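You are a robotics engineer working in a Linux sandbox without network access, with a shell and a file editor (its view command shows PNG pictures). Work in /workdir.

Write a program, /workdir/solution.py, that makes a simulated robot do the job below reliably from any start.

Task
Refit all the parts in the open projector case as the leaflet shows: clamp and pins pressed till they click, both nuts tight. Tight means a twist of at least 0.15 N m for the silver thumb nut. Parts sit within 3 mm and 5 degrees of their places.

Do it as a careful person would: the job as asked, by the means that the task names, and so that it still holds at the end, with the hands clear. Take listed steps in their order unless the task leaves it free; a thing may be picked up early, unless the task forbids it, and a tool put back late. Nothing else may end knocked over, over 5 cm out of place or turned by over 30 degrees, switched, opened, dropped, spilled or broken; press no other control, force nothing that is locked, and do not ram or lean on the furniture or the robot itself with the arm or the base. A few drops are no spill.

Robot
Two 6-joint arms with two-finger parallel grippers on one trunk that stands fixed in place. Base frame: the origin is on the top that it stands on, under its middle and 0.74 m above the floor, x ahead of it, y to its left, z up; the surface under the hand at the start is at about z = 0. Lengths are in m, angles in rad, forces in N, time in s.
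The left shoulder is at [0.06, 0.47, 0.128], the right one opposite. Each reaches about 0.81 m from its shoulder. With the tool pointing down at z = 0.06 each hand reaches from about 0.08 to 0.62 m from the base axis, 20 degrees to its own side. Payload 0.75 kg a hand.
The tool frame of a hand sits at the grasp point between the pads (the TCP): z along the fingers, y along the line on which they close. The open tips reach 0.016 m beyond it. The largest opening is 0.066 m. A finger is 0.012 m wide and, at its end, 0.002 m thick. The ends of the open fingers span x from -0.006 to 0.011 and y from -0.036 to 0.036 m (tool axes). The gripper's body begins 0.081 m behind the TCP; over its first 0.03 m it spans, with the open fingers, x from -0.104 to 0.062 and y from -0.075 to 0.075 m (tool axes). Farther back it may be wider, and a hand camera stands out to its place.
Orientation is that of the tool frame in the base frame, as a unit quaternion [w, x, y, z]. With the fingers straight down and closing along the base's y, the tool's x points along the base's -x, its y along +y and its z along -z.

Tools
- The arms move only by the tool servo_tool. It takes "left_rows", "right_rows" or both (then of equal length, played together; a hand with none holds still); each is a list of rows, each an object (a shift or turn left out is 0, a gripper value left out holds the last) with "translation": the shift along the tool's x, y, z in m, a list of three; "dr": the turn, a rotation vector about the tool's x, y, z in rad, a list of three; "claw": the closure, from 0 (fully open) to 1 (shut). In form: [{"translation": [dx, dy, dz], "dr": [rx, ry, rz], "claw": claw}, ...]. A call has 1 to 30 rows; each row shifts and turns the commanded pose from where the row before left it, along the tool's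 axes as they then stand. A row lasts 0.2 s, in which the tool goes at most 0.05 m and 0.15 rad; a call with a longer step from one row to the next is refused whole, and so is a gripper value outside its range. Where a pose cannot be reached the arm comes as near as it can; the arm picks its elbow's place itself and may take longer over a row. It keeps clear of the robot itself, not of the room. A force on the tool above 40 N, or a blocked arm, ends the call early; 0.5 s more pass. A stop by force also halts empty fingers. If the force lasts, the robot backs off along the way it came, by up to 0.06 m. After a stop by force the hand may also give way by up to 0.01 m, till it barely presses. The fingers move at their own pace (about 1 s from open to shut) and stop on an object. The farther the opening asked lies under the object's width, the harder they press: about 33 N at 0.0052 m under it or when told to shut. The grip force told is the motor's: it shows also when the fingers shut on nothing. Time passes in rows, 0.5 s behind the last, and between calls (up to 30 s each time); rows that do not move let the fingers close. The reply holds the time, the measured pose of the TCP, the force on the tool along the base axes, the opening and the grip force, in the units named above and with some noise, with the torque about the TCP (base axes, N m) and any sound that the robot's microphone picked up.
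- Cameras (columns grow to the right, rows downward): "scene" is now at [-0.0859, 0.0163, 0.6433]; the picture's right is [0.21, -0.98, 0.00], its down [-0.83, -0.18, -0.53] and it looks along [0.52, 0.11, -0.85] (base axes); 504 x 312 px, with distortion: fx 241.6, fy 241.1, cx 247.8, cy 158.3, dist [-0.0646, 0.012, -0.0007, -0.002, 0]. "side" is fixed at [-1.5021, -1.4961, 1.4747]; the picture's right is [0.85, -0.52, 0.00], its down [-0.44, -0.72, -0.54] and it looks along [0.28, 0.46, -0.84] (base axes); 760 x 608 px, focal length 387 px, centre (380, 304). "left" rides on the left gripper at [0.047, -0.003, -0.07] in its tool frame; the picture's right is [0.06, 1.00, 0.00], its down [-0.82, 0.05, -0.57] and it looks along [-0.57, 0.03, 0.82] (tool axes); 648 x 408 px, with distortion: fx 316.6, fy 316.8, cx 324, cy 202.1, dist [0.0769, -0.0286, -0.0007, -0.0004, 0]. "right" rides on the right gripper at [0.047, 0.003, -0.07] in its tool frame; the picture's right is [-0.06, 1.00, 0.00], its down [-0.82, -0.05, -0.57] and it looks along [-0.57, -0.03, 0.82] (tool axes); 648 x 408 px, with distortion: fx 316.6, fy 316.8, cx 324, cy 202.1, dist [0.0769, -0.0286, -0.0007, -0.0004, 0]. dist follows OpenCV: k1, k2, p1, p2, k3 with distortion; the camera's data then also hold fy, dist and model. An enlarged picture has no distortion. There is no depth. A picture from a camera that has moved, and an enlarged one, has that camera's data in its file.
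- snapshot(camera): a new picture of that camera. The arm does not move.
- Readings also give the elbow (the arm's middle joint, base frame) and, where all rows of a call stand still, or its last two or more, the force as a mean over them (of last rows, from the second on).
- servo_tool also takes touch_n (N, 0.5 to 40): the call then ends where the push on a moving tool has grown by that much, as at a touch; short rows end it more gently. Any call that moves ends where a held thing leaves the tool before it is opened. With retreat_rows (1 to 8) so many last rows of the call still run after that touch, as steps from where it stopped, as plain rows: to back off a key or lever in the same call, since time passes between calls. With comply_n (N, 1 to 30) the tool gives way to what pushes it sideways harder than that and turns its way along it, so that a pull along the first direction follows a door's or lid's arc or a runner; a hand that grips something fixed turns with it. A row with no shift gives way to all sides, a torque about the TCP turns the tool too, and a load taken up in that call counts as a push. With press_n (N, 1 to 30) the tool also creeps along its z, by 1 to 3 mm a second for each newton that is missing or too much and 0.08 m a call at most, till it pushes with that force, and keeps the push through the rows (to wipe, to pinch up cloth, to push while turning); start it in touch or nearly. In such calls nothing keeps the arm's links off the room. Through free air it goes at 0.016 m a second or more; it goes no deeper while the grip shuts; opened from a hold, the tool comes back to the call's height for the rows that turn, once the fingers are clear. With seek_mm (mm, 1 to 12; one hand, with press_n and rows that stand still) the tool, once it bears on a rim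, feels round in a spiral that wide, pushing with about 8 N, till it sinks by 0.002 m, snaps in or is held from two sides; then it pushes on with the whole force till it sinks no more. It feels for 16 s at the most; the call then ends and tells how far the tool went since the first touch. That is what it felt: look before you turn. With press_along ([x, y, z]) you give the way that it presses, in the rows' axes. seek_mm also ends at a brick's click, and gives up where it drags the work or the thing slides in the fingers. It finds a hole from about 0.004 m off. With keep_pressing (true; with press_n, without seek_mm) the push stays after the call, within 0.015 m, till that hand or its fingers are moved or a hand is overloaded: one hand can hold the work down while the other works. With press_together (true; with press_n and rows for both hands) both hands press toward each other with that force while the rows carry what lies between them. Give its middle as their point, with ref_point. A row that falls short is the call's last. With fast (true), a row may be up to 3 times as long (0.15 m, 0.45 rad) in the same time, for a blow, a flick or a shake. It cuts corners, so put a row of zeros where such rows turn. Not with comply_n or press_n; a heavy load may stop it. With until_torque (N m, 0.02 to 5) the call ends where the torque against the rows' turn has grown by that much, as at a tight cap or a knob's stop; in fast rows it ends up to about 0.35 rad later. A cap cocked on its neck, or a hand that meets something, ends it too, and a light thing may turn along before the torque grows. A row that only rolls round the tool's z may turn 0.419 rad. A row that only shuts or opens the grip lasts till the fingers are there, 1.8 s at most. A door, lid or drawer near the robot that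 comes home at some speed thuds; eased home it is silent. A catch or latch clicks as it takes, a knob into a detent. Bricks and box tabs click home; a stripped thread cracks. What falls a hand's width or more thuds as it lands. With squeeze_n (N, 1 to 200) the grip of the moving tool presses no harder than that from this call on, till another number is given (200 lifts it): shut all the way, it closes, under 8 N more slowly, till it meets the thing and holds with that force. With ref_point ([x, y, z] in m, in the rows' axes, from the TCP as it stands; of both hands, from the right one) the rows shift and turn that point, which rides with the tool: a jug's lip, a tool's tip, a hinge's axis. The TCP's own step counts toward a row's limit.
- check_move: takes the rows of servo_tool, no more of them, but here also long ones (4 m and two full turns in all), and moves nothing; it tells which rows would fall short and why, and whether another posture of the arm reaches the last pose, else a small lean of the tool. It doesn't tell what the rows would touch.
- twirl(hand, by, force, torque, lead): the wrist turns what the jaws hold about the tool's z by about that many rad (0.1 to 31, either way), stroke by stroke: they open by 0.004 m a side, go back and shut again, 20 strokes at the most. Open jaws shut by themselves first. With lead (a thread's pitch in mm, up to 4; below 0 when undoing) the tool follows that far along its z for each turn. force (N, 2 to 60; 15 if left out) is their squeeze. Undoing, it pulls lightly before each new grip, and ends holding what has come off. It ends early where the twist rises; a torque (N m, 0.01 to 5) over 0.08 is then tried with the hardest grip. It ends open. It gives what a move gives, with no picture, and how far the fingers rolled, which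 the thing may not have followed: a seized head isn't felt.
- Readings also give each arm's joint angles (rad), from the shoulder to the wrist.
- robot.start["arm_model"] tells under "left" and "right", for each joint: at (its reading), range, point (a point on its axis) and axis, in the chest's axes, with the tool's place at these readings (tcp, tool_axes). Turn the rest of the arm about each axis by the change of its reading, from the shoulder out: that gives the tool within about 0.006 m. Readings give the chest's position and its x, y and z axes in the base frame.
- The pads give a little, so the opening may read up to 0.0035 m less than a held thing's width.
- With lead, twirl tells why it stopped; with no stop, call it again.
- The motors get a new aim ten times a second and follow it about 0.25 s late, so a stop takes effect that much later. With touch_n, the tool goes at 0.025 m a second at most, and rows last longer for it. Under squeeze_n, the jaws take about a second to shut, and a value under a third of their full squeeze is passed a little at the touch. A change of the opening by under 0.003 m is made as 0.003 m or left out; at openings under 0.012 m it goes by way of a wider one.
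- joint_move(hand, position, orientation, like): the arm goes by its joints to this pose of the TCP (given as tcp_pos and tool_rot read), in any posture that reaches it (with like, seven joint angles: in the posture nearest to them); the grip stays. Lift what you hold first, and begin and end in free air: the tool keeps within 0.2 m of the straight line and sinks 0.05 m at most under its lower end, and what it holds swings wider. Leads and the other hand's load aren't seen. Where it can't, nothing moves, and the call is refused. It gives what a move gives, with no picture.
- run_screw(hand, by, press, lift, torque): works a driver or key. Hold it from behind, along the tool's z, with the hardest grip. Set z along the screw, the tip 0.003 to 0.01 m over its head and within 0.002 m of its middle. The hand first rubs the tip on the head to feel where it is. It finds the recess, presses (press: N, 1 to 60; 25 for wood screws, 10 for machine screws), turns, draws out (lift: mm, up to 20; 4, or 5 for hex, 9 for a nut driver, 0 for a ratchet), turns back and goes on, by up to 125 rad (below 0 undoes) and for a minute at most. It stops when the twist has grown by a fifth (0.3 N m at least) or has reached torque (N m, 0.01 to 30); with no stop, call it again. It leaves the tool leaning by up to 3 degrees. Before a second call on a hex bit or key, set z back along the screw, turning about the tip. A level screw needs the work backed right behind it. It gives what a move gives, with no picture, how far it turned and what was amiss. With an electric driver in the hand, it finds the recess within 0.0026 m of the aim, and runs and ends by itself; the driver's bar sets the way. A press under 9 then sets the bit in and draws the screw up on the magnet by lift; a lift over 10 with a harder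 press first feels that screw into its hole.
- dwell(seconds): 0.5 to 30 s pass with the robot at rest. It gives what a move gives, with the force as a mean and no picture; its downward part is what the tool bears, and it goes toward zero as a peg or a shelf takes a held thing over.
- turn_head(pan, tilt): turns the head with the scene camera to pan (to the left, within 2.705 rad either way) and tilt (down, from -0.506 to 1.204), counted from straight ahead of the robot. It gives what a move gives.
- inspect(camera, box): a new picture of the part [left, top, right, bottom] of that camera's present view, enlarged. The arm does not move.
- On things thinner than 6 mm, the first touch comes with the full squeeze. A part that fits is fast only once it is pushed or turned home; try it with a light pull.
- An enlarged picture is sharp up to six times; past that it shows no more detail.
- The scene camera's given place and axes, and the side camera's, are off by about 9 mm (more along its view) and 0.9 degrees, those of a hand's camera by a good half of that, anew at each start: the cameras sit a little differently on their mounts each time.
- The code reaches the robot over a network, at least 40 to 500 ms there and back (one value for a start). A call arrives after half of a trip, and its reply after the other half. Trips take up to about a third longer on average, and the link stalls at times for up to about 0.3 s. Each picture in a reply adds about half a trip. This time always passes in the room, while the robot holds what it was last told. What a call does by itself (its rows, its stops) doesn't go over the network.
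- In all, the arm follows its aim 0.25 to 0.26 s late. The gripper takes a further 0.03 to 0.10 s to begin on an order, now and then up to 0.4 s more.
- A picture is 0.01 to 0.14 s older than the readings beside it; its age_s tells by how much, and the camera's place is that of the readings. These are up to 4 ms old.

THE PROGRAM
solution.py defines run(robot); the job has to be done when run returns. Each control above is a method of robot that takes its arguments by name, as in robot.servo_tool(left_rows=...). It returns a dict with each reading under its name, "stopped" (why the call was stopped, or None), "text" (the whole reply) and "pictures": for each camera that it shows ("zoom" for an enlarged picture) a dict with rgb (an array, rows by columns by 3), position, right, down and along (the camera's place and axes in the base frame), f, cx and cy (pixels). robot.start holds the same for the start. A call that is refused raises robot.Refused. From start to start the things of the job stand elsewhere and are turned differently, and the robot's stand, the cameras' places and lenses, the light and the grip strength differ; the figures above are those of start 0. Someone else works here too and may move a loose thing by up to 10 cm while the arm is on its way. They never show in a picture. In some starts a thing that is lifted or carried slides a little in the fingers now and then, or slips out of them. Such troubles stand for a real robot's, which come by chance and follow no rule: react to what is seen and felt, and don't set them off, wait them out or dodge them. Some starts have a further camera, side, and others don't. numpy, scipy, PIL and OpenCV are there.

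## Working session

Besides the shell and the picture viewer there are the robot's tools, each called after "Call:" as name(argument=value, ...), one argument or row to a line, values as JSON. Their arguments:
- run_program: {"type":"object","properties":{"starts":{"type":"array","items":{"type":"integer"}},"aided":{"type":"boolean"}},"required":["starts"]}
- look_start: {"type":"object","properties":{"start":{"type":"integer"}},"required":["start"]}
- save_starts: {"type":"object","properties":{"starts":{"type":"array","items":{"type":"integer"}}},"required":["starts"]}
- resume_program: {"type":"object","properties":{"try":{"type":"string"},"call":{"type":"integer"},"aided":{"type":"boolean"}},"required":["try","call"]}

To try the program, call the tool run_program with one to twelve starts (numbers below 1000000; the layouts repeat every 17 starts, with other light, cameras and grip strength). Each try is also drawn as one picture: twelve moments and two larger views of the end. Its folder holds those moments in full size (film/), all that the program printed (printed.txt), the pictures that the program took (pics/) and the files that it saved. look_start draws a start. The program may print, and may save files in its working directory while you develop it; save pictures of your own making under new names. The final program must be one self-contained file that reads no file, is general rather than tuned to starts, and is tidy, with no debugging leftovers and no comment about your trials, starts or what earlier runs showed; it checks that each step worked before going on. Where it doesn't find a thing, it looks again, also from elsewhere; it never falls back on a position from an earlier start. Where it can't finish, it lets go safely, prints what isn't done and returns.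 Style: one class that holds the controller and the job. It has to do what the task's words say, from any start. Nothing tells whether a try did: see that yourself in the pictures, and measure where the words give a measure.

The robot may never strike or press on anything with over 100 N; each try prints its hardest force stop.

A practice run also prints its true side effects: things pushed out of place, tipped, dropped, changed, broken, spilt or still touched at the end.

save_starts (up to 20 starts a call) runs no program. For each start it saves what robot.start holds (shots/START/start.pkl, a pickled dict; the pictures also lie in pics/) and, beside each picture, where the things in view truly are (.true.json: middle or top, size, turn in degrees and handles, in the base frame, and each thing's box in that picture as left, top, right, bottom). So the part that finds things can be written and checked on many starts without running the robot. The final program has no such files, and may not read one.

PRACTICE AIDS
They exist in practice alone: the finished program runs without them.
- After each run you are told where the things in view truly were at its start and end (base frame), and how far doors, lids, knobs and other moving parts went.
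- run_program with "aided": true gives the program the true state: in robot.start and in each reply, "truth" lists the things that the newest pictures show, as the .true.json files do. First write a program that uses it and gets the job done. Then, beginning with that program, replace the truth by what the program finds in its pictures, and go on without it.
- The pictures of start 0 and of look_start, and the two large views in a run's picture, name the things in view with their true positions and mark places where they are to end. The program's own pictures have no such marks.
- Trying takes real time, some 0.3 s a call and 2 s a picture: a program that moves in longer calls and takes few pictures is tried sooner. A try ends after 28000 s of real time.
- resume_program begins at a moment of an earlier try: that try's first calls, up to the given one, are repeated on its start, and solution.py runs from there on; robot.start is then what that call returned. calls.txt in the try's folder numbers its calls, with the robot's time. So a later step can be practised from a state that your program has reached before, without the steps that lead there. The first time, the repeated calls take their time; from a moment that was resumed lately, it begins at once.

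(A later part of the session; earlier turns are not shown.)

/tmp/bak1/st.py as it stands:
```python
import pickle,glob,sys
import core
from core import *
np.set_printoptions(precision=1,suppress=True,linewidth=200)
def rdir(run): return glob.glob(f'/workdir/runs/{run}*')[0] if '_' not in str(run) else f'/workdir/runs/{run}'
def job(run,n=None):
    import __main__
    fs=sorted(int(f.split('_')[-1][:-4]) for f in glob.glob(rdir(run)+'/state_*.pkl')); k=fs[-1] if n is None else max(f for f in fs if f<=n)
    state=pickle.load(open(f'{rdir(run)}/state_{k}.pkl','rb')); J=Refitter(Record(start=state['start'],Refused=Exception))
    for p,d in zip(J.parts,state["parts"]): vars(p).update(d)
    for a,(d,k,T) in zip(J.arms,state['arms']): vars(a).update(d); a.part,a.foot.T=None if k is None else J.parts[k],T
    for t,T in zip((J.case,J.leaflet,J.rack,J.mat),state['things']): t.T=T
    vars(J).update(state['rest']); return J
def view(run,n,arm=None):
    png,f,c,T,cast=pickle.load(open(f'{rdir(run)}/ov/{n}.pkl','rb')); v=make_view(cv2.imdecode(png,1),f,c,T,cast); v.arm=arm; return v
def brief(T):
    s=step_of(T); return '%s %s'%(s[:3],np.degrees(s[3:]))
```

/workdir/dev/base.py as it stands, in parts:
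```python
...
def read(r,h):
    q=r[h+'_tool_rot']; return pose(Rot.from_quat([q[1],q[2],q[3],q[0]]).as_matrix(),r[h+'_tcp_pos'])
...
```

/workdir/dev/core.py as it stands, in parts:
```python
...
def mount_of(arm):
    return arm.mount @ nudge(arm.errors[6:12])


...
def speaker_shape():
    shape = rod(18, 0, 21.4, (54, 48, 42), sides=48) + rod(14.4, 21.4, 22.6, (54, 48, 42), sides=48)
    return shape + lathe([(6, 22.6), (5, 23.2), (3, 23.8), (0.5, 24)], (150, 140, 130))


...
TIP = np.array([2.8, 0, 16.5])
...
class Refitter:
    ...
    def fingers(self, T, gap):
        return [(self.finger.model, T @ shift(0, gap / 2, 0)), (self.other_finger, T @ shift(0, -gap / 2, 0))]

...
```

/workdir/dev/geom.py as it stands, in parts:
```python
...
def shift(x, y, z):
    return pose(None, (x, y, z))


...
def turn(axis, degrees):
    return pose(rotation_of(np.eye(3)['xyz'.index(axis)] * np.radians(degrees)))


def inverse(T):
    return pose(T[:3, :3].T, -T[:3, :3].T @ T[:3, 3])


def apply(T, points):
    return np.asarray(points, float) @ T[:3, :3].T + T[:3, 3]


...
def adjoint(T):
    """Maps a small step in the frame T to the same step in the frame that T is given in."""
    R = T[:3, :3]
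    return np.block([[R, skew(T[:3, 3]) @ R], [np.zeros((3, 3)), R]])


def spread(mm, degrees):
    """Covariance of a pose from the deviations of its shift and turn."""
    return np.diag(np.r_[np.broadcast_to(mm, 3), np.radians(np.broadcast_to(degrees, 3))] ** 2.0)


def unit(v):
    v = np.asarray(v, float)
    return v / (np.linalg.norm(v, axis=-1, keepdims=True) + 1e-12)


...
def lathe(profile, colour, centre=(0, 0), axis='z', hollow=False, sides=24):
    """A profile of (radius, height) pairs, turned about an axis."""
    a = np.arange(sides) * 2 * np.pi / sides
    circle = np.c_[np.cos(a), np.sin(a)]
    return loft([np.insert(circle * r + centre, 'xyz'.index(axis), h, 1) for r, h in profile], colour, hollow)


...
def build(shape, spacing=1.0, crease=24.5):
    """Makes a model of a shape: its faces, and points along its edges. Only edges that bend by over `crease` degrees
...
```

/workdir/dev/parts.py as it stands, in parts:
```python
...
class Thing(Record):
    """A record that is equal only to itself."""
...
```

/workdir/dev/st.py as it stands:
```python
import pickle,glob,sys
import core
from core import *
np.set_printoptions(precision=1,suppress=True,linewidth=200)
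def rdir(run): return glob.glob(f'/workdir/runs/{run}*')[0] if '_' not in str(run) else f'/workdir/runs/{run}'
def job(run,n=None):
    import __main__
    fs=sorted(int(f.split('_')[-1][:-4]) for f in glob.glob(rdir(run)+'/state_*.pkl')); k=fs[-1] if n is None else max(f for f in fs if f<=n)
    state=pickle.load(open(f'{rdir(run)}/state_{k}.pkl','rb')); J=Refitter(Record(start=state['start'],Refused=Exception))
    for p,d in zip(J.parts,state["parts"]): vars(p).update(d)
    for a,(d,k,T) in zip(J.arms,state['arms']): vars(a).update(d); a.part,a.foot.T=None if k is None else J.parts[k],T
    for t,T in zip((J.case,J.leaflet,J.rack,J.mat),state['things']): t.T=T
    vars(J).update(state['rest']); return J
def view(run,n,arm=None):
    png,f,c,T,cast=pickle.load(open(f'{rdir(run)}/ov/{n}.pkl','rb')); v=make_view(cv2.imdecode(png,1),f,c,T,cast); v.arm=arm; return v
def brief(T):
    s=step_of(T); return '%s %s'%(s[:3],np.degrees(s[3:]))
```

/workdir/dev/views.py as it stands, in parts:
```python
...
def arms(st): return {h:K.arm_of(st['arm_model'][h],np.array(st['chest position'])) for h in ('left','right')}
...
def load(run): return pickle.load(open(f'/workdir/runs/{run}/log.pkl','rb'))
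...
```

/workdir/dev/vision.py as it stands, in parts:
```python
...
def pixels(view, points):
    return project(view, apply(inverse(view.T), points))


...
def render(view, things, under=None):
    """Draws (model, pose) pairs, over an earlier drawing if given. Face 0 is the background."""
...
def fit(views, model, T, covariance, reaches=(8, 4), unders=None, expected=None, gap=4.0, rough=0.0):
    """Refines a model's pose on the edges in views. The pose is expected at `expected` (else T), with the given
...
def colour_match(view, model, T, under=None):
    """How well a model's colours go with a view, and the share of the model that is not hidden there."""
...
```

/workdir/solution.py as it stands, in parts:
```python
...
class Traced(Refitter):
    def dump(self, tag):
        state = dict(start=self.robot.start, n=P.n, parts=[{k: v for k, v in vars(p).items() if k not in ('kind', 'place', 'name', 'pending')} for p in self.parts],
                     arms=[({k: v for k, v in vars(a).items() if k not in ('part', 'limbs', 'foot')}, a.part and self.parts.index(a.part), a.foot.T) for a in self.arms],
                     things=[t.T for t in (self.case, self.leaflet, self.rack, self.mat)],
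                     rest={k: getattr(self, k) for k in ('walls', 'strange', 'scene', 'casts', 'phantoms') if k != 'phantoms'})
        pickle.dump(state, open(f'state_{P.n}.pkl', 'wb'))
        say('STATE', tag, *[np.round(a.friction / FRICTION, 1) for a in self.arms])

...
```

View /workdir/v/a.png

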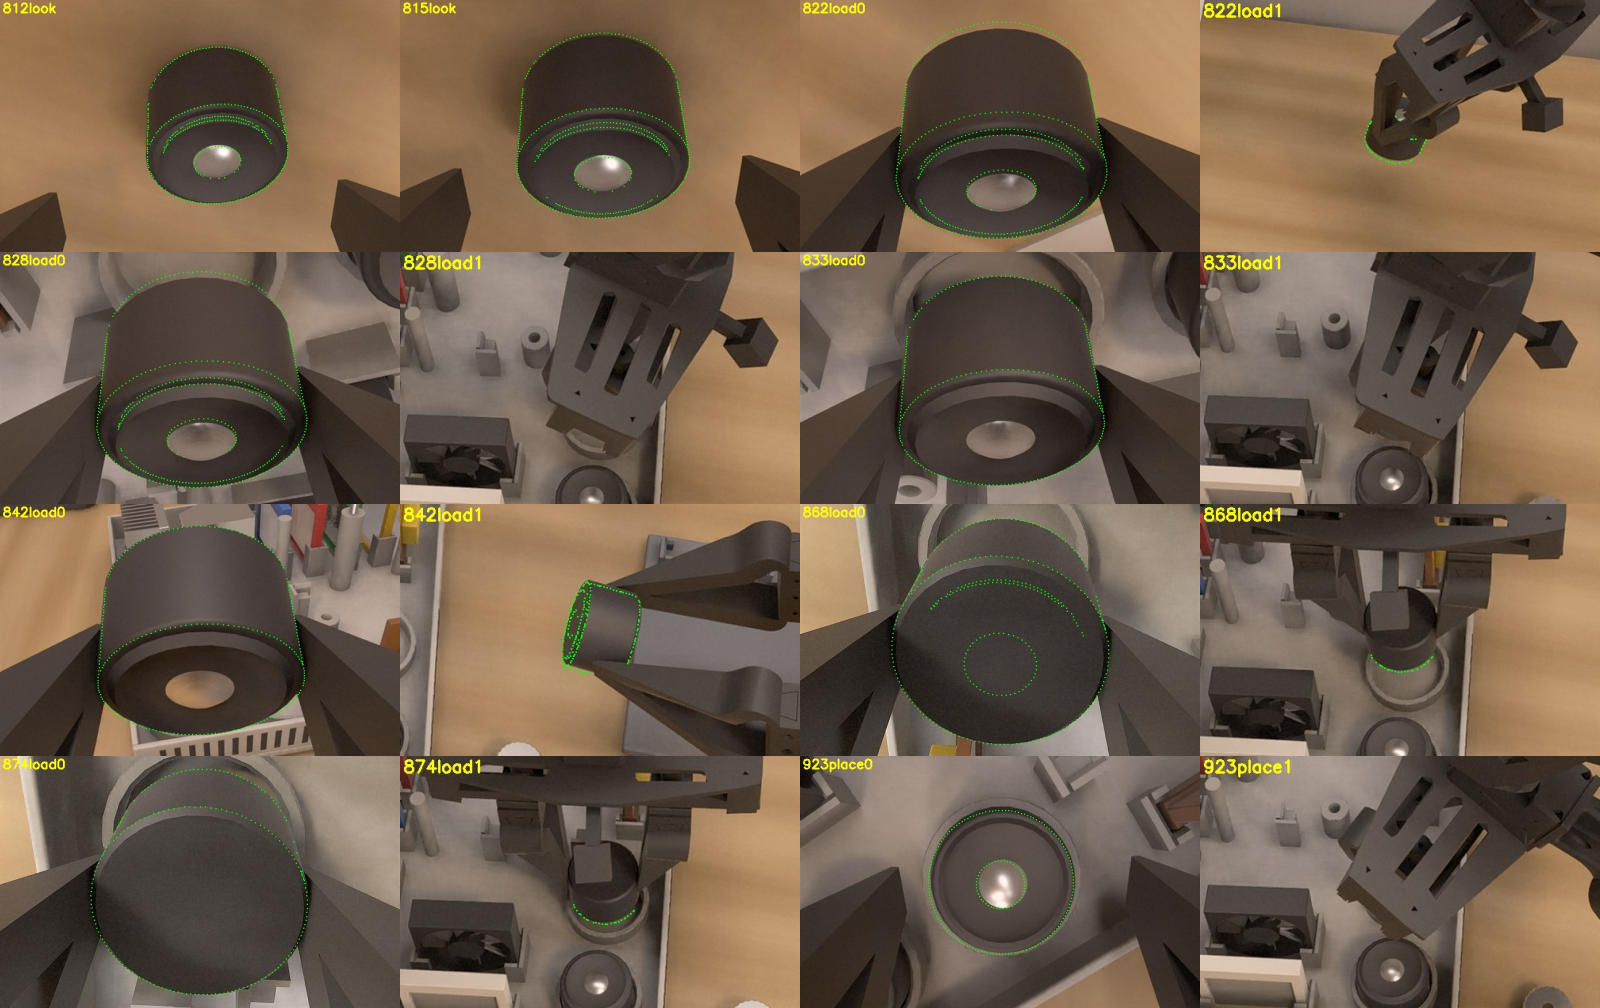

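```bash
cd /workdir/dev; grep -n -A22 "^def colour_match" detect.py vision.py; grep -n -A14 "^def judge" detect.py vision.py;  grep -n -A62 "^def fit(" vision.py; cat t70.py | head -30
```

```text
vision.py:228:def colour_match(view, model, T, under=None):
vision.py-229-    """How well a model's colours go with a view, and the share of the model that is not hidden there."""
vision.py-230-    part, under = window(view, model, T, under)
vision.py-231-    drawn = render(part, [(model, T)], under)
vision.py-232-    seen = drawn.owner[drawn.face] == 0
vision.py-233-    if seen.sum() < 20:
vision.py-234-        return 0.0, 0.0
vision.py-235-    every = 1 + seen.sum() // 3000
vision.py-236-    light, kinds = view.light[part.area][seen][::every], model.kinds[drawn.face[seen][::every] - drawn.firsts[0]]
vision.py-237-    match = sum(likeness(light[kinds == k], model.palette[k]).sum() for k in np.unique(kinds)) / len(kinds)
vision.py-238-    hull = cv2.convexHull(pixels(view, apply(T, model.corners)).astype(np.float32))
vision.py-239-    frame = (np.array([(0, 0), (1, 0), (1, 1), (0, 1)]) * view.size).astype(np.float32)
vision.py-240-    framed = cv2.intersectConvexConvex(hull, frame)[0] / max(cv2.contourArea(hull), 1)
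vision.py-241-    return float(match), framed * seen.sum() / np.count_nonzero(render(part, [(model, T)]).face)
vision.py-242-
vision.py-243-
vision.py-244-# ---------------------------------------------------------------- finding things
vision.py-245-
vision.py-246-def shrunk(picture, scale):
vision.py-247-    return cv2.blur(picture, (scale | 1, scale | 1))[::scale, ::scale]
vision.py-248-
vision.py-249-
vision.py-250-def edge_maps(view, scale):
detect.py:22:def judge(view, model, T, covariance, under, reaches=(8, 5, 3)):
detect.py-23-    """Fits a model to a view, and rates how surely it is there (0 to 1)."""
detect.py-24-    found = fit([view], model, T, covariance, reaches, [under], rough=0.2 if view.arm else 0)
detect.py-25-    match, found.share = colour_match(view, model, found.T, under)
detect.py-26-    found.quality = found.score * match * min(1.0, 0.4 + found.share) * min(1.0, found.count / 30)
detect.py-27-    return found
detect.py-28-
detect.py-29-
detect.py-30-def upright_spread(T, mm, degrees, middle=(0, 0, 0)):
detect.py-31-    """The covariance, in the frame T, for deviations along the base's axes and about the point `middle` of T."""
detect.py-32-    A = adjoint(inverse(T) @ shift(*apply(T, middle)))
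detect.py-33-    return A @ spread(mm, degrees) @ A.T
detect.py-34-
detect.py-35-
detect.py-36-def best_fits(view, model, tries, under, count, mm, degrees):
200:def fit(views, model, T, covariance, reaches=(8, 4), unders=None, expected=None, gap=4.0, rough=0.0):
201-    """Refines a model's pose on the edges in views. The pose is expected at `expected` (else T), with the given
202-    covariance in the model's frame. Each edge of the model may be off by `rough` mm, and each view by its doubt."""
203-    expected, offsets = T if expected is None else expected, np.zeros(2 * len(views))
204-    prior = np.diag(np.r_[np.zeros(6), np.repeat([view.doubt for view in views], 2) ** -2.0])
205-    prior[:6, :6] = np.linalg.inv(covariance)
206-    for reach in reaches:
207-        rows = []
208-        for k, (view, under) in enumerate(zip(views, unders or [None] * len(views))):
209-            line = outline(view, model, T, under, gap)
210-            if len(line.uv):
211-                scale = view.f / apply(inverse(view.T) @ T, line.points)[:, 2]
212-                aside = np.kron(np.eye(len(views))[k], line.across * scale[:, None])
213-                line.uv = line.uv + scale[:, None] * offsets[2 * k:2 * k + 2]
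214-                edge = model.edge_of[line.index]
215-                rows.append((np.c_[slopes(view, T, line.points, line.across), aside], *edges_near(view, line, reach),
216-                             np.maximum(np.bincount(edge)[edge] / 2, 3) * (rough * scale) ** 2))
217-        if not rows:
218-            return Record(T=T, covariance=covariance, score=0.0, count=0)
219-        J, places, strengths, noise = map(np.concatenate, zip(*rows))
220-        drift, widths = np.r_[step_of(inverse(expected) @ T), offsets], np.geomspace(reach / 2.2, 0.7, 14)
221-        step, information = settle_edges(J, places, strengths, noise, prior, drift, widths)
222-        T, offsets = T @ nudge(step[:6]), offsets + step[6:]
223-    slack = 0.9 + 0.15 * np.sqrt(noise)[:, None] * bool(rough)
224-    hit = (strengths * np.exp(-0.5 * ((places - (J @ step)[:, None]) / slack) ** 2)).max(1)
225-    return Record(T=T, covariance=np.linalg.inv(information)[:6, :6], score=hit.mean(), count=len(hit))
226-
227-
228-def colour_match(view, model, T, under=None):
229-    """How well a model's colours go with a view, and the share of the model that is not hidden there."""
230-    part, under = window(view, model, T, under)
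231-    drawn = render(part, [(model, T)], under)
232-    seen = drawn.owner[drawn.face] == 0
233-    if seen.sum() < 20:
234-        return 0.0, 0.0
235-    every = 1 + seen.sum() // 3000
236-    light, kinds = view.light[part.area][seen][::every], model.kinds[drawn.face[seen][::every] - drawn.firsts[0]]
237-    match = sum(likeness(light[kinds == k], model.palette[k]).sum() for k in np.unique(kinds)) / len(kinds)
238-    hull = cv2.convexHull(pixels(view, apply(T, model.corners)).astype(np.float32))
239-    frame = (np.array([(0, 0), (1, 0), (1, 1), (0, 1)]) * view.size).astype(np.float32)
240-    framed = cv2.intersectConvexConvex(hull, frame)[0] / max(cv2.contourArea(hull), 1)
241-    return float(match), framed * seen.sum() / np.count_nonzero(render(part, [(model, T)]).face)
242-
243-
244-# ---------------------------------------------------------------- finding things
245-
246-def shrunk(picture, scale):
247-    return cv2.blur(picture, (scale | 1, scale | 1))[::scale, ::scale]
248-
249-
250-def edge_maps(view, scale):
251-    """For 8 directions, how clearly the picture has such an edge at each of its `scale` times larger pixels."""
252-    if 'edges' not in view.maps:
253-        gx, gy = (cv2.Sobel(view.light, cv2.CV_32F, *d, scale=1 / 8) for d in ((1, 0), (0, 1)))
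254-        best = (gx ** 2 + gy ** 2).argmax(2)[..., None]
255-        gx, gy = (np.take_along_axis(g, best, 2)[..., 0] for g in (gx, gy))
256-        size = gx ** 2 + gy ** 2
257-        size, direction = size / (size + 0.035 ** 2), np.arctan2(gy, gx)
258-        view.maps['edges'] = [(size * np.cos(direction - np.float32(k * np.pi / 8)) ** 10 * 255).astype(np.uint8)
259-                              for k in range(8)]
260-    if scale not in view.maps:
261-        wide = np.ones((scale | 1, scale | 1))
262-        view.maps[scale] = [cv2.GaussianBlur(cv2.dilate(m, wide)[::scale, ::scale], (0, 0), 0.8)
import sys,numpy as np
from scipy.optimize import least_squares
import core
P={p.name:p for p in core.catalogue()}
names=dict(blue='blue lens',red='red glass',green='green panel',yellow='yellow lens',mirror='mirror',filter='filter',fan='fan',power='power board',lamp='lamp block',funnel='funnel',barrel='lens barrel',cover='cover',main='main board',clamp='clamp')
H=dict(blue=34,red=34,green=34,yellow=34,mirror=34,power=34,filter=33,fan=33,lamp=33,funnel=32,barrel=35,main=37,sp=20,cover=70,clamp=39)
for l in open(sys.argv[1]):
    n,rest=l.split(' ',1); it=[x.split() for x in rest.split(';')]; cx,cy,ca=map(float,it[0][1:])
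    def errs(v):
        C=core.shift(v[0],v[1],0)@core.turn('z',v[2]); out=[]
        for w in it[1:]:
            x,y,z,a=map(float,w[1:]); ps=[P['first speaker'],P['second speaker']] if w[0]=='sp' else [P[names[w[0]]]]
            e=min((np.array([x,y])*1000-core.apply(C@p.place,p.kind.model.middle)[:2] for p in ps),key=np.linalg.norm)
            yaw=np.degrees(np.arctan2(ps[0].place[1,0],ps[0].place[0,0]))+v[2]
            per=360 if w[0] in('mirror','power','lamp','funnel','barrel') else 180
            out.append((w[0],e,z*1000-H[w[0]],0 if w[0]=='sp' else (a-yaw+per/2)%per-per/2))
        return out
    r=least_squares(lambda v:np.concatenate([o[1] for o in errs(v)]),[cx*1000,cy*1000,ca],bounds=([cx*1000-.5,cy*1000-.5,ca-.5],[cx*1000+.5,cy*1000+.5,ca+.5]))
    o=errs(r.x); w=max(o,key=lambda o:np.linalg.norm(o[1]))
    print(n,[(x[0],round(x[3],1)) for x in o if abs(x[3])>1])
```

```bash
cd /workdir/dev; export OMP_NUM_THREADS=1 OPENBLAS_NUM_THREADS=1; ls ../runs/040_start3005/ov/8[2-8]?.pkl | xargs -n1 basename | tr '\n' ' '; cat > t77.py <<'E'
from st import *
R='040_start3005'
for a,b,n,k in ((823,838,832,1),(823,838,827,1),(823,838,841,1),(862,879,873,0),(862,879,867,0),(862,879,882,0)):
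    out=[]
    for s in (a,b):
        J=job(R,s); arm=J.arms[k]; v=view(R,n,arm); tool=v.T@inverse(mount_of(arm)); T=tool@arm.hold; m=arm.part.kind.model
        under=render(v,J.fingers(tool,arm.gap))
        A=adjoint(inverse(T)@tool@shift(*TIP))
        f=fit([v],m,T,A@spread((4,.5,4),(2,10,1.5))@A.T,(24,14,8,5,4),[under],rough=.25)
        out.append('score %.2f n %d colour %.3f'%(f.score,f.count,colour_match(v,m,f.T,under)[0]))
    print(n,out)
E
python t77.py; grep -n -A12 "^def likeness" vision.py; grep -n -A14 "^def lathe\|^def rod" geom.py vision.py | head -50; grep -h "load" ../runs/0[234]*/trace.txt | python3 -c "
import sys
n=0
for l in sys.stdin:
    w=l.replace('[',' ').replace(']',' ').split()
    if w[2]=='load' and len(w)==10:
        n+=1
        if abs(float(w[8]))>45: print(l.strip())
print(n)"
```

```text
821.pkl 822.pkl 823.pkl 826.pkl 827.pkl 828.pkl 831.pkl 832.pkl 833.pkl 837.pkl 841.pkl 842.pkl 847.pkl 849.pkl 860.pkl 861.pkl 862.pkl 866.pkl 867.pkl 868.pkl 872.pkl 873.pkl 874.pkl 878.pkl 882.pkl 883.pkl 886.pkl 888.pkl 832 ['score 0.42 n 446 colour 0.974', 'score 0.67 n 251 colour 0.935']
827 ['score 0.44 n 450 colour 0.969', 'score 0.68 n 253 colour 0.953']
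841 ['score 0.44 n 456 colour 0.918', 'score 0.69 n 254 colour 0.942']
873 ['score 0.47 n 340 colour 0.959', 'score 0.66 n 215 colour 0.980']
867 ['score 0.45 n 345 colour 0.902', 'score 0.64 n 215 colour 0.989']
882 ['score 0.47 n 336 colour 0.868', 'score 0.71 n 215 colour 0.943']
24:def likeness(light, colour):
25-    """How well pixels go with a colour in any likely shade (0 to 1). A mirror's colour is unknown: not a number."""
26-    if np.isnan(colour[0]):
27-        return 1 - 0.4 * likeness(light, WOOD)
28-    if colour == WOOD:
29-        red, green, blue = np.moveaxis(np.log(np.exp(light) - 18), -1, 0)
30-        off = ((red - blue - 0.76) / 0.2) ** 2 + ((red - green - 0.385 * (red - blue)) / 0.055) ** 2
31-        return 1 / (1 + (off + (np.maximum(4.3 - red, 0) / 0.2) ** 2) ** 3)
32-    tone = np.log(np.array(colour, np.float32) + 20)
33-    level, hue = light.mean(-1), tone - tone.mean()
34-    tint = light - level[..., None]
35-    depth = np.clip(tint @ hue / (hue @ hue + 1e-6), 0.62, 1.45)
36-    off = ((tint - depth[..., None] * hue) ** 2).sum(-1) / (0.11 ** 2 + 0.2 ** 2 * (hue @ hue))
geom.py:100:def lathe(profile, colour, centre=(0, 0), axis='z', hollow=False, sides=24):
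geom.py-101-    """A profile of (radius, height) pairs, turned about an axis."""
geom.py-102-    a = np.arange(sides) * 2 * np.pi / sides
geom.py-103-    circle = np.c_[np.cos(a), np.sin(a)]
geom.py-104-    return loft([np.insert(circle * r + centre, 'xyz'.index(axis), h, 1) for r, h in profile], colour, hollow)
geom.py-105-
geom.py-106-
geom.py:107:def rod(radius, low, high, colour, centre=(0, 0), axis='z', sides=24):
geom.py-108-    return lathe([(radius, low), (radius, high)], colour, centre, axis, False, sides)
geom.py-109-
geom.py-110-
geom.py-111-def tube(inner, outer, low, high, colour, centre=(0, 0), axis='z', sides=24):
geom.py-112-    return lathe([(inner, low), (outer, low), (outer, high), (inner, high)], colour, centre, axis, True, sides)
geom.py-113-
geom.py-114-
geom.py-115-def moved(shape, T):
geom.py-116-    return [(apply(T, corners), faces, colour) for corners, faces, colour in shape]
geom.py-117-
geom.py-118-
geom.py-119-def mirrored(shape, axis):
geom.py-120-    """The shape and its mirror image."""
geom.py-121-    return shape + moved(shape, np.diag(1.0 - 2 * (np.arange(4) == 'xyz'.index(axis))))
860 1211 load 0.60 [ 0.8 -0.1 -0.6] [ -0.  -46.   -0.6]
622 801 load 0.26 [-1.2 -0.  -0.4] [ 0.1 47.9  0.1]
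577 763 load 0.41 [-0.8  0.   5.1] [-1.  73.7 -0.8]
691 940 load 0.29 [ 0.5 -0.  -1. ] [ -1.9 -90.6   1.5]
833 1009 load 0.66 [2.7 0.  0.2] [  -0.2 -177.6   -0.9]
874 1076 load 0.58 [ 0.6 -0.2  1.6] [  -0. -180.    1.]
3088
```

```bash
cd /workdir/dev; export OMP_NUM_THREADS=1 OPENBLAS_NUM_THREADS=1; python - <<'E'
from st import *
R='040_start3005'; ims=[]
for n in (821,841,888,898):
    im=view(R,n).rgb; ims.append(cv2.resize((255*(im/255.)**.6).astype(np.uint8),(780,490)))
cv2.imwrite('/workdir/v/a.png',np.vstack([np.hstack(ims[:2]),np.hstack(ims[2:])])[:,:,::-1])
E
grep -n -A26 "^def build" geom.py vision.py | cut -d- -f3- | head -50; sed -n 105,112p parts.py
```

```text
geom.py:124:def build(shape, spacing=1.0, crease=24.5):
    """Makes a model of a shape: its faces, and points along its edges. Only edges that bend by over `crease` degrees
    show within its outline."""
    corners, faces, normals, colours, edges = [], [], [], [], []
    for points, polygons, colour in shape:
        base = sum(map(len, corners))
        areas = np.array([np.cross(points[p], np.roll(points[p], -1, 0)).sum(0) for p in polygons])
        outward = np.sign(sum(a @ points[p[0]] for a, p in zip(areas, polygons)))
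        open_edges = {}
        for polygon, area in zip(polygons, areas):
            for i, j in zip(polygon, polygon[1:] + polygon[:1]):
                other = open_edges.setdefault((min(i, j), max(i, j)), len(faces))
                if other != len(faces):
                    edges.append((base + i, base + j, other, len(faces)))
            faces.append(np.array(polygon) + base)
            normals.append(unit(area * outward))
            colours.append(colour)
        corners.append(points)
    corners, normals, edges = np.concatenate(corners), np.array(normals), np.array(edges)
    along = corners[edges[:, 1]] - corners[edges[:, 0]]
    counts = np.maximum(1, np.round(np.linalg.norm(along, axis=1) / spacing)).astype(int)
    which = np.repeat(np.arange(len(edges)), counts)
    share = (np.arange(len(which)) - np.repeat(np.cumsum(counts) - counts, counts) + 0.5) / counts[which]
    sides = edges[which, 2:]
    palette = list(dict.fromkeys(colours))
    middle = (corners.min(0) + corners.max(0)) / 2
    return Record(shape=shape, corners=corners, faces=faces, normals=normals, colours=np.array(colours, float),
                    [((0, y, 46), X, 4, 5, abs(y) / 30) for y in (0, -17, 17)]
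                    + [((0, y, 26), Z, 52, 3, 0.5) for y in (0, -17, 17)]
                    + [((0, 0, z), Y, 58, 3, 1) for z in (12, 24)] + [((0, 0, 9), X, 8, 4, 1)], 16)
    speaker = kind_of(speaker_shape(), 0, (-Z, Z, X), [((0, 0, 15.5), X, 36, 4, 0), ((0, 0, 6), X, 36, 3, 1),
                                                       ((0, 0, 12), Z, 23, 5, 2)], 9, z=24)
    board = kind_of(board_shape(), 0, (-Z, (0, 0.8, 0.7), (0.4, 0, 1), Z),
                    [((0, 0, 11), Y, 24, 4, 0), ((0, 0, 11), X, 24, 4, 0.3), ((30, 0, 1), Y, 52, 3, 3),
                     ((39, 14, 1), Z, 2, 4, 3)], 7, z=2)
```

View /workdir/v/a.png

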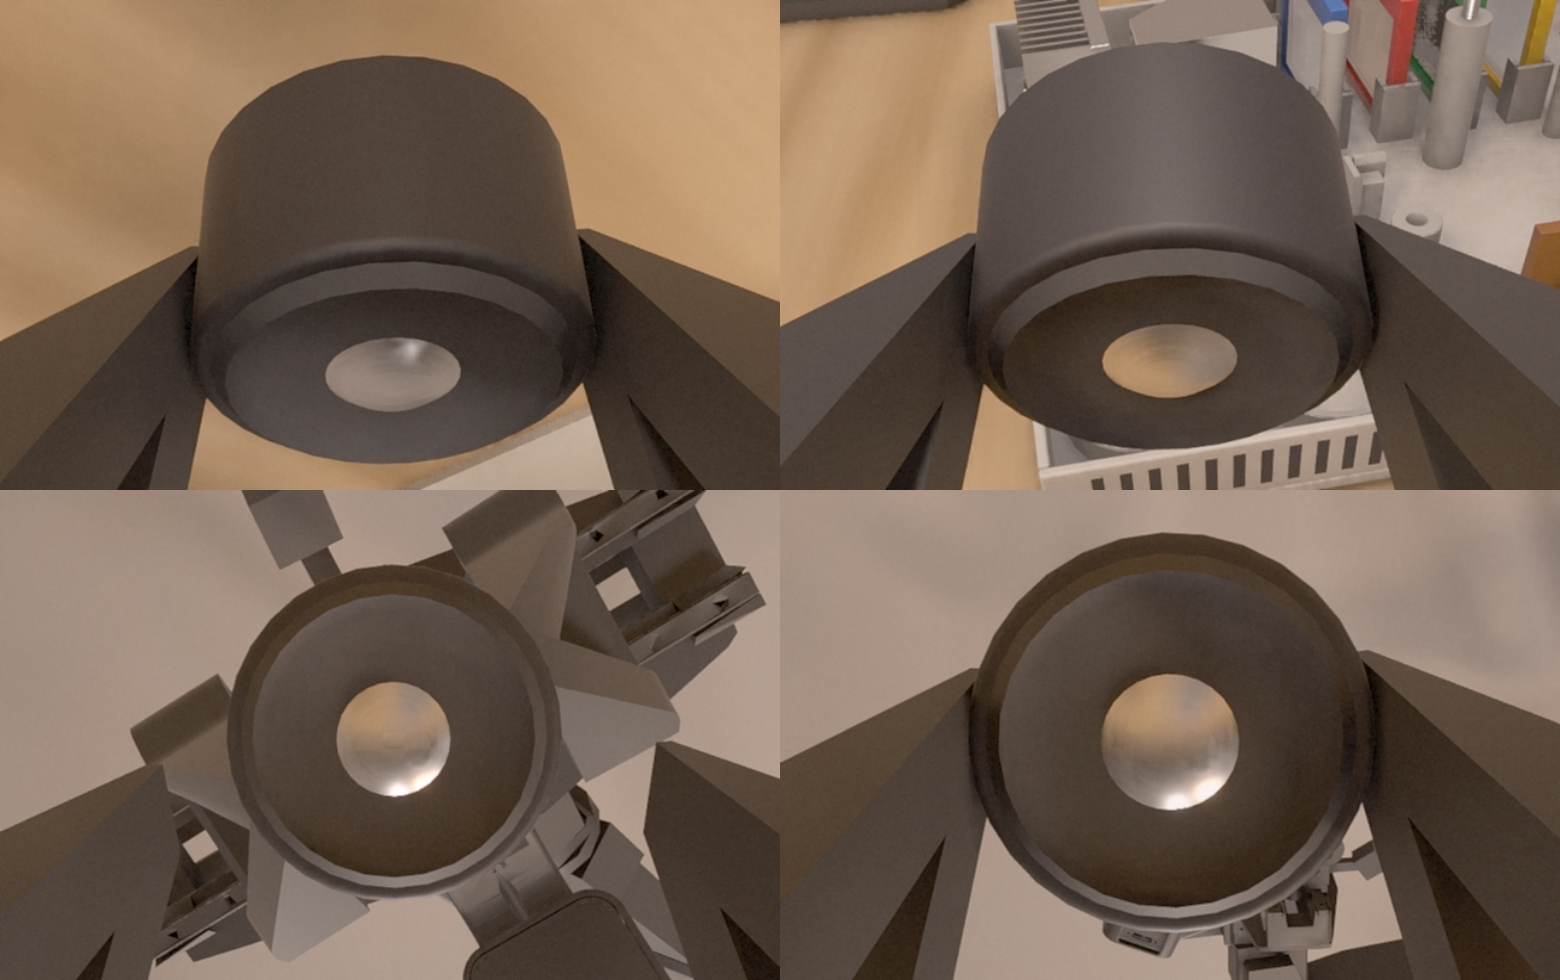

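```bash
cd /workdir/dev; export OMP_NUM_THREADS=1 OPENBLAS_NUM_THREADS=1; grep -n -A16 "^def loft" geom.py | cut -d- -f2-; cat > t78.py <<'E'
from st import *
import re,time
from scipy.optimize import minimize
cases=[]
for R in ('040_start3005','040_start3004','040_start3006','040_start3003'):
    L=open(rdir(R)+'/trace.txt').read().splitlines()
    for i,l in enumerate(L):
        w=l.split()
        if 'STATE' in l and 'speaker' in l:
            n=int(w[0]); J=job(R,n); arm=next((a for a in J.arms if a.part),None)
            if arm is None or (R=='040_start3005' and n in(838,862)): continue
            m=max(int(x.split()[0]) for x in L[:i] if x.split()[2]=='load')
            try: v=view(R,m-1,arm)
            except Exception as e: continue
            tool=v.T@inverse(mount_of(arm)); cases.append((R,n,v,tool,tool@arm.hold,render(v,J.fingers(tool,arm.gap))))
pickle.dump([(c[0],c[1]) for c in cases],open('/tmp/c.pk','wb')); print(len(cases))
D,B=(54,48,42),(150,140,130)
def shape(p):
    h1,r2,h2,r3,h3,r4,h4=p
    s=lathe([(18,0),(18,h1),(r2,h2),(r3,h3),(r4,h4)],D,sides=48)
    return s+lathe([(r4,h4),(r4-1,h4+.6),(3,h4+1.2),(.5,h4+1.4)],B)
def scores(m,flip=False,cs=None):
    o=[]
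    for R,n,v,tool,T,under in cs or cases:
        if flip: T=T@shift(0,0,21.5)@turn('x',180)
        A=adjoint(inverse(T)@tool@shift(*TIP))
        o.append(fit([v],m,T,A@spread((4,.5,4),(2,10,1.5))@A.T,(24,14,8,5,4),[under],rough=.25).score)
    return np.array(o)
if __name__=='__main__':
    np.set_printoptions(precision=2)
    t=time.time(); m=build(speaker_shape()); print(scores(m),time.time()-t); print(scores(m,True))
    p=np.array([20.5,16.2,21.5,14.4,23.3,6,22.6]); f=lambda p:scores(build(shape(p))).mean(); best=f(p); print(best)
    for step in (.6,.3):
        for k in range(7):
            for s in (1,-1):
                moved_=False
                while time.time()-t<400:
                    q=p.copy(); q[k]+=s*step; v=f(q)
                    if v<=best: break
                    p,best,moved_=q,v,True
                if moved_: break
        print(p,best,time.time()-t,flush=True)
    m=build(shape(p)); print(scores(m)); print(scores(m,True))
E
timeout 520 python t78.py
```

```text
81:def loft(rings, colour, closed=False):
    """Skins rings that have equally many corners."""
    n, count = len(rings[0]), len(rings)
    faces = [[k * n + i, k * n + (i + 1) % n, (k + 1) % count * n + (i + 1) % n, (k + 1) % count * n + i]
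             for k in range(count if closed else count - 1) for i in range(n)]
    if not closed:
        faces += [list(range(n))[::-1], list(range((count - 1) * n, count * n))]
    return [(np.concatenate(rings).astype(float), faces, colour)]


def prism(outline, axis, low, high, colour):
    """An outline in the two other axes, drawn out along one."""
    return loft([np.insert(np.array(outline, float), 'xyz'.index(axis), v, 1) for v in (low, high)], colour)


def box(x0, x1, y0, y1, z0, z1, colour):
    return prism([(x0, y0), (x1, y0), (x1, y1), (x0, y1)], 'z', z0, z1, colour)
14
[0.56 0.43 0.67 0.65 0.88 0.73 0.67 0.6  0.84 0.82 0.52 0.61 0.7  0.43] 0.5012702941894531
[0.72 0.62 0.43 0.47 0.89 0.76 0.86 0.75 0.81 0.82 0.66 0.71 0.8  0.58]
0.5650978503132466
[18.7 16.2 20.9 14.4 23.9  6.  22. ] 0.6361494730521394 15.40440845489502
[19.  16.5 20.9 14.4 23.6  6.  22. ] 0.6528939367497804 26.297028303146362
[0.68 0.44 0.56 0.69 0.81 0.71 0.6  0.69 0.74 0.69 0.59 0.66 0.74 0.55]
[0.65 0.61 0.52 0.47 0.89 0.76 0.8  0.66 0.81 0.79 0.58 0.61 0.8  0.43]
```

```bash
cd /workdir/dev; export OMP_NUM_THREADS=1 OPENBLAS_NUM_THREADS=1; grep -n -A26 "^def kind_of" parts.py | cut -d- -f2-; grep -n -A8 "^def pixels" vision.py geom.py | cut -d- -f3-; grep -n -A16 "^def make_view" vision.py | cut -d- -f2-; cat > t79.py <<'E'
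from st import *
import os
for d in sorted(glob.glob('/workdir/runs/0[234]*')):
    R=os.path.basename(d)
    if not os.path.exists(d+'/trace.txt'): continue
    L=open(d+'/trace.txt').read().splitlines(); out=[]
    for i,l in enumerate(L):
        w=l.split()
        if 'STATE' in l and 'speaker' in l:
            try:
                n=int(w[0]); s=pickle.load(open(f'{d}/state_{n}.pkl','rb')); k=[k for k in (0,1) if s['arms'][k][1] is not None]
                if not k: continue
                arm=Thing(**s['arms'][k[0]][0])
                ms=[max(int(x.split()[0]) for x in L[:i] if x.split()[2:3]==['load'])]
                for x in L[i+2:]:
                    if 'STATE' in x or 'look' in x: break
                    if x.split()[2:3]==['load']: ms.append(int(x.split()[0]))
                for m in ms:
                    v=view(R,m-1,arm); T=v.T@inverse(mount_of(arm))@arm.hold
                    facing=unit(apply(inverse(T),v.T[:3,3])-(0,0,11))[2]; z=22.6*(facing>0)
                    a=np.radians(np.arange(0,360,15)); lv=[]
                    for r in (3,10):
                        u,vv=np.clip(pixels(v,apply(T,np.c_[r*np.cos(a),r*np.sin(a),z+0*a])),0,v.size-1).astype(int).T
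                        lv.append(v.light[vv,u].mean(1))
                    out.append('%d:%.2f>%.2f'%(m,facing,np.percentile(lv[0],70)-np.percentile(lv[1],70)))
            except Exception as e: out.append('E')
    if out: print(R[:3],R[9:],' '.join(out))
E
timeout 500 python t79.py
```

```text
67:def kind_of(shape, cue, downs, grips, entry, crease=24.5, **folds):
    """A kind of part. `cue` is its most telling colour; `downs` are the directions that may point down as it lies,
    the usual one first; `entry` is how deep it goes into its guides. A grip is (middle, closing direction, width,
    how far the fingertips pass the middle, drawback). `folds` tell how often it looks the same in a turn about an
    axis."""
    model = build(shape, 0.7, crease)
    return Thing(model=model, cue=model.palette[cue], rests=[lying(model, down) for down in downs], grips=grips,
                 entry=entry, symmetries=symmetries_of(model.middle, **folds), cloud=cloud_of(model, 3.0),
                 solid=solid_of(shape), grain=min(2.5, model.radius / 12),
                 round=folds.get('z', 1) > 4, oblong=folds == {'z': 2, 'x': 2}, grasps={}, fixing=None)


def flat_grips(width, length, height, depth=5):
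    """Grips for a plate: by its faces along the top, and across its edges for when it has fallen over."""
    grips = [((0, y, height - 6), X, width, depth, abs(y) / 30) for y in (0, -16, 16)]
    past = width / 2 - 1
    return grips + [((0, y, height / 2), Z, height, past, 1) for y in (-14, 14)] + [((0, 0, 16), Y, length, past, 2)]


def catalogue():
    """The parts in the leaflet's order, each with its name, its kind and its place in the case."""
    def plate(*colours):
        return kind_of(plate_shape(*colours), 0, (-Z, X), flat_grips(6, 58, 52), 22, z=2, x=2)

    funnel = kind_of(funnel_shape(), 1, (-Z, X, (-1, 0, -0.1), (0, 1, 0.2), (0, -1, 0.2), (-0.2, 0, 1)),
                     [((0, 0, 32), X, 44, 5, 0), ((18, 0, 34), Y, 51, 5, 2), ((0, 0, 4), Y, 52, 2, 3)], 10)
    lamp = kind_of(lamp_shape(), 0, SIDES, [((0, 0, 34), Y, 52, 5, 0), ((0, 0, 16), Y, 52, 5, 1),
vision.py:46:def pixels(view, points):
    return project(view, apply(inverse(view.T), points))


def rays(view, uv):
    uv = (np.asarray(uv, float) - view.centre) / view.f
    return np.concatenate([uv, np.ones_like(uv[..., :1])], -1) @ view.T[:3, :3].T


9:def make_view(rgb, f, centre, T, cast=1.0):
    """A picture without distortion, taken from the camera pose T, with its light evened out on the table's wood.
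    Where it shows too little wood, the camera's colour cast is taken as given."""
    sample = rgb[::4, ::4].reshape(-1, 3) * cast + 1.0
    warmth, redness = np.log(sample[:, 0] / sample[:, 2]), np.log(sample[:, 0] / sample[:, 1])
    wood = (np.abs(warmth - 0.76) < 0.22) & (np.abs(redness - 0.39 * warmth) < 0.09) & (sample[:, 0] > 60)
    gain = cast * np.full(3, 165 / np.percentile(sample.mean(1), 90))
    if wood.mean() > 0.06:
        gain = WOOD / np.percentile(sample[wood], 60, axis=0)
        gain = cast * gain.mean() * np.clip(gain / gain.mean(), 0.88, 1.13)
    light = np.log(cv2.GaussianBlur(rgb.astype(np.float32), (0, 0), 0.8) * gain.astype(np.float32) + np.float32(20))
    return Record(rgb=rgb, light=light, f=f, centre=np.array(centre, float), T=T, size=np.array(rgb.shape[1::-1]),
                  cast=gain / gain.mean() if wood.mean() > 0.35 else cast, maps={}, arm=None, doubt=0.001)


def likeness(light, colour):
    """How well pixels go with a colour in any likely shade (0 to 1). A mirror's colour is unknown: not a number."""
020 11 688:0.84>0.87 692:0.84>0.51 714:0.90>1.10 719:0.90>1.11 723:0.90>1.13 750:1.00>0.78 756:1.00>0.79 760:1.00>0.75
020 13 719:0.89>0.84 724:0.89>0.68 728:0.89>0.73 759:0.55>1.07 763:0.55>0.73 782:0.88>0.95 787:0.88>0.61 791:0.88>0.62
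020 15 766:0.86>0.98 770:0.86>0.69 791:0.89>1.05 796:0.89>1.07 801:0.89>1.01 827:0.89>0.67 831:0.89>0.57 854:0.87>0.99 859:0.87>0.86 864:0.87>0.92
020 16 728:0.88>1.12 733:0.88>0.89 737:0.88>0.89 764:0.25>0.49 768:0.25>0.90 785:0.89>0.90 790:0.89>1.00 794:0.89>0.96
023 1 643:0.87>0.88 647:0.87>0.55 673:0.90>0.81 678:0.90>1.07 682:0.90>0.99 710:0.99>0.80 714:0.99>1.07 734:0.90>0.84 739:0.90>0.96 743:0.90>1.02
023 2 1378:0.87>0.78 1382:0.87>0.57 1403:0.91>0.98 1408:0.91>0.72 1412:0.91>0.76 1442:0.25>0.71 1446:0.25>0.51 1471:0.89>0.79 1477:0.89>0.71 1481:0.89>0.74
023 3 759:0.88>0.70 763:0.88>0.48 785:0.90>1.10 790:0.90>1.04 794:0.90>1.09 824:0.87>0.96 828:0.87>0.53 848:0.89>0.85 853:0.89>1.31 857:0.89>1.26
023 4 655:0.90>0.58 659:0.90>0.55 679:0.90>0.88 684:0.90>1.04 689:0.90>1.07 716:0.28>0.79 720:0.28>0.43 744:0.90>0.74 749:0.90>0.94 753:0.90>0.94
023 5 1060:0.81>1.11 1065:0.81>0.53 1069:0.81>0.76 1102:0.88>0.98 1107:0.88>0.65 1125:0.88>0.48 1130:0.88>0.67 1135:0.88>0.67
023 7 803:0.88>0.75 807:0.88>0.72 828:0.88>1.11 833:0.88>0.91 841:0.88>0.94 870:1.00>0.88 875:1.00>1.09 901:0.86>0.98 907:0.86>0.88 913:0.86>0.88
026 3 825:0.87>0.79 830:0.87>0.49 854:0.89>0.99 860:0.89>1.12 865:0.89>1.10 893:0.86>0.81 898:0.86>0.45 922:0.89>1.09 928:0.89>0.96 932:0.89>0.99
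026 5 1035:0.88>0.83 1041:0.88>0.64 1049:0.88>0.69 1074:0.89>0.97 1081:0.89>0.58 1085:0.89>0.65
026 6 879:0.99>0.91 885:0.99>0.86 906:0.88>0.78 912:0.88>0.94 916:0.88>0.97 944:0.88>0.93 950:0.88>1.17 955:0.88>1.22
026 7 874:0.90>0.81 879:0.90>0.66 905:0.86>1.08 911:0.86>0.70 918:0.86>0.65 950:0.67>0.95 955:0.67>0.64 977:0.88>0.72 983:0.88>0.86 987:0.88>0.85
028 10 720:0.89>0.89 725:0.89>0.59 773:0.88>1.15 779:0.88>1.04 783:0.88>1.06 810:0.99>0.86 816:0.99>0.80 824:0.99>0.79
028 2 885:0.87>0.79 890:0.87>0.54 911:0.90>0.84 917:0.90>0.79 921:0.90>0.81 950:0.96>1.14 955:0.96>1.16 982:0.90>0.73 988:0.90>0.64 995:0.90>0.64
028 5 685:0.88>0.92 691:0.88>0.68 695:0.88>0.69 724:0.88>1.06 731:0.88>0.63 737:0.88>0.60
030 8 740:0.89>0.84 746:0.89>0.98 754:0.89>1.13 786:0.88>1.18 792:0.88>0.50 796:0.88>0.53
031 12 930:0.99>1.05 936:0.99>0.94 941:0.99>0.89 975:0.96>1.06 982:0.96>0.87 987:0.96>0.80
031 14 783:0.90>0.93 788:0.90>0.87 809:0.89>0.97 815:0.89>1.12 819:0.89>1.14 848:0.68>0.72 853:0.68>0.84 875:0.88>0.78 880:0.88>0.85 900:0.89>0.97 906:0.89>0.92 911:0.89>0.97
031 16 706:0.88>0.93 712:0.88>0.86 716:0.88>0.84 770:0.87>0.89 775:0.87>0.93 796:0.88>0.70 802:0.88>0.99 806:0.88>0.98
031 9 738:0.91>1.09 743:0.91>0.70 765:0.91>0.90 771:0.91>1.07 777:0.91>0.99 806:0.95>0.99 812:0.95>0.92 816:0.95>0.93
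033 17 705:0.90>0.79 710:0.90>0.88 732:0.91>0.77 738:0.91>0.80 744:0.91>0.86 774:1.00>0.88 780:1.00>0.82 786:1.00>0.82
033 18 790:0.91>0.85 795:0.91>0.68 816:0.84>0.88 822:0.84>0.50 826:0.84>0.51 863:1.00>0.73 869:1.00>0.82 892:0.86>0.92 898:0.86>1.12 906:0.86>1.15
033 20 786:0.86>0.76 791:0.86>0.84 814:0.90>0.90 820:0.90>1.36 824:0.90>1.29 853:0.21>0.07 858:0.21>0.60 880:0.89>0.92 886:0.89>0.88 892:0.89>0.94
033 21 797:0.89>0.58 802:0.89>0.68 824:0.88>0.80 830:0.88>0.98 834:0.88>1.01 864:0.26>0.75 869:0.26>0.46 890:0.88>0.80 896:0.88>1.00 900:0.88>1.01
034 23 699:1.00>0.81 705:1.00>0.73 728:0.91>0.74 734:0.91>0.81 742:0.91>0.83 770:0.91>0.83 776:0.91>0.97 780:0.91>0.96
034 28 682:0.91>0.74 687:0.91>0.59 710:0.91>1.02 716:0.91>1.13 721:0.91>1.15 747:0.69>0.78 753:0.69>0.96 758:0.69>1.01
034 30 711:0.89>0.86 717:0.89>0.93 722:0.89>0.96 779:-0.89>0.80 784:-0.89>0.69 801:1.00>-0.01 807:1.00>0.01 811:1.00>0.01
034 32 889:0.85>0.77 894:0.85>0.58 916:0.87>0.91 922:0.87>1.01 928:0.87>1.04 957:0.85>0.81 962:0.85>0.50 984:0.85>0.87 990:0.85>0.86 995:0.85>0.86
038 2016 948:0.56>0.99 953:0.56>0.71 976:0.91>1.05 982:0.91>1.12 986:0.91>1.15 1016:0.87>0.90 1021:0.87>0.61 1047:0.90>0.85 1053:0.90>1.00 1060:0.90>0.95
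040 3003 1267:0.89>0.74 1276:0.89>0.76 1360:1.00>0.74 1366:1.00>0.70 1370:1.00>0.72 1401:0.66>0.83 1407:0.66>1.01 1412:0.66>1.03
040 3004 972:0.99>1.08 978:0.99>0.74 983:0.99>0.81 1015:0.96>1.06 1022:0.96>0.84 1027:0.96>0.86
040 3005 777:0.86>0.90 783:0.86>1.08 788:0.86>1.12 822:0.66>0.79 828:0.66>0.86 833:0.66>0.89 833:-0.63>0.84 842:-0.63>0.96 861:0.89>0.01 868:0.89>0.10 874:0.89>0.11 874:-0.89>0.10 883:-0.89>-0.01 899:0.99>1.05 906:0.99>0.85 910:0.99>0.87
040 3006 921:0.84>0.90 928:0.84>0.50 1004:0.98>0.59 1010:0.98>0.74 1015:0.98>0.74 1049:0.98>0.84 1058:0.98>0.72 1158:0.84>0.90 1164:0.84>1.29 1169:0.84>1.33
```

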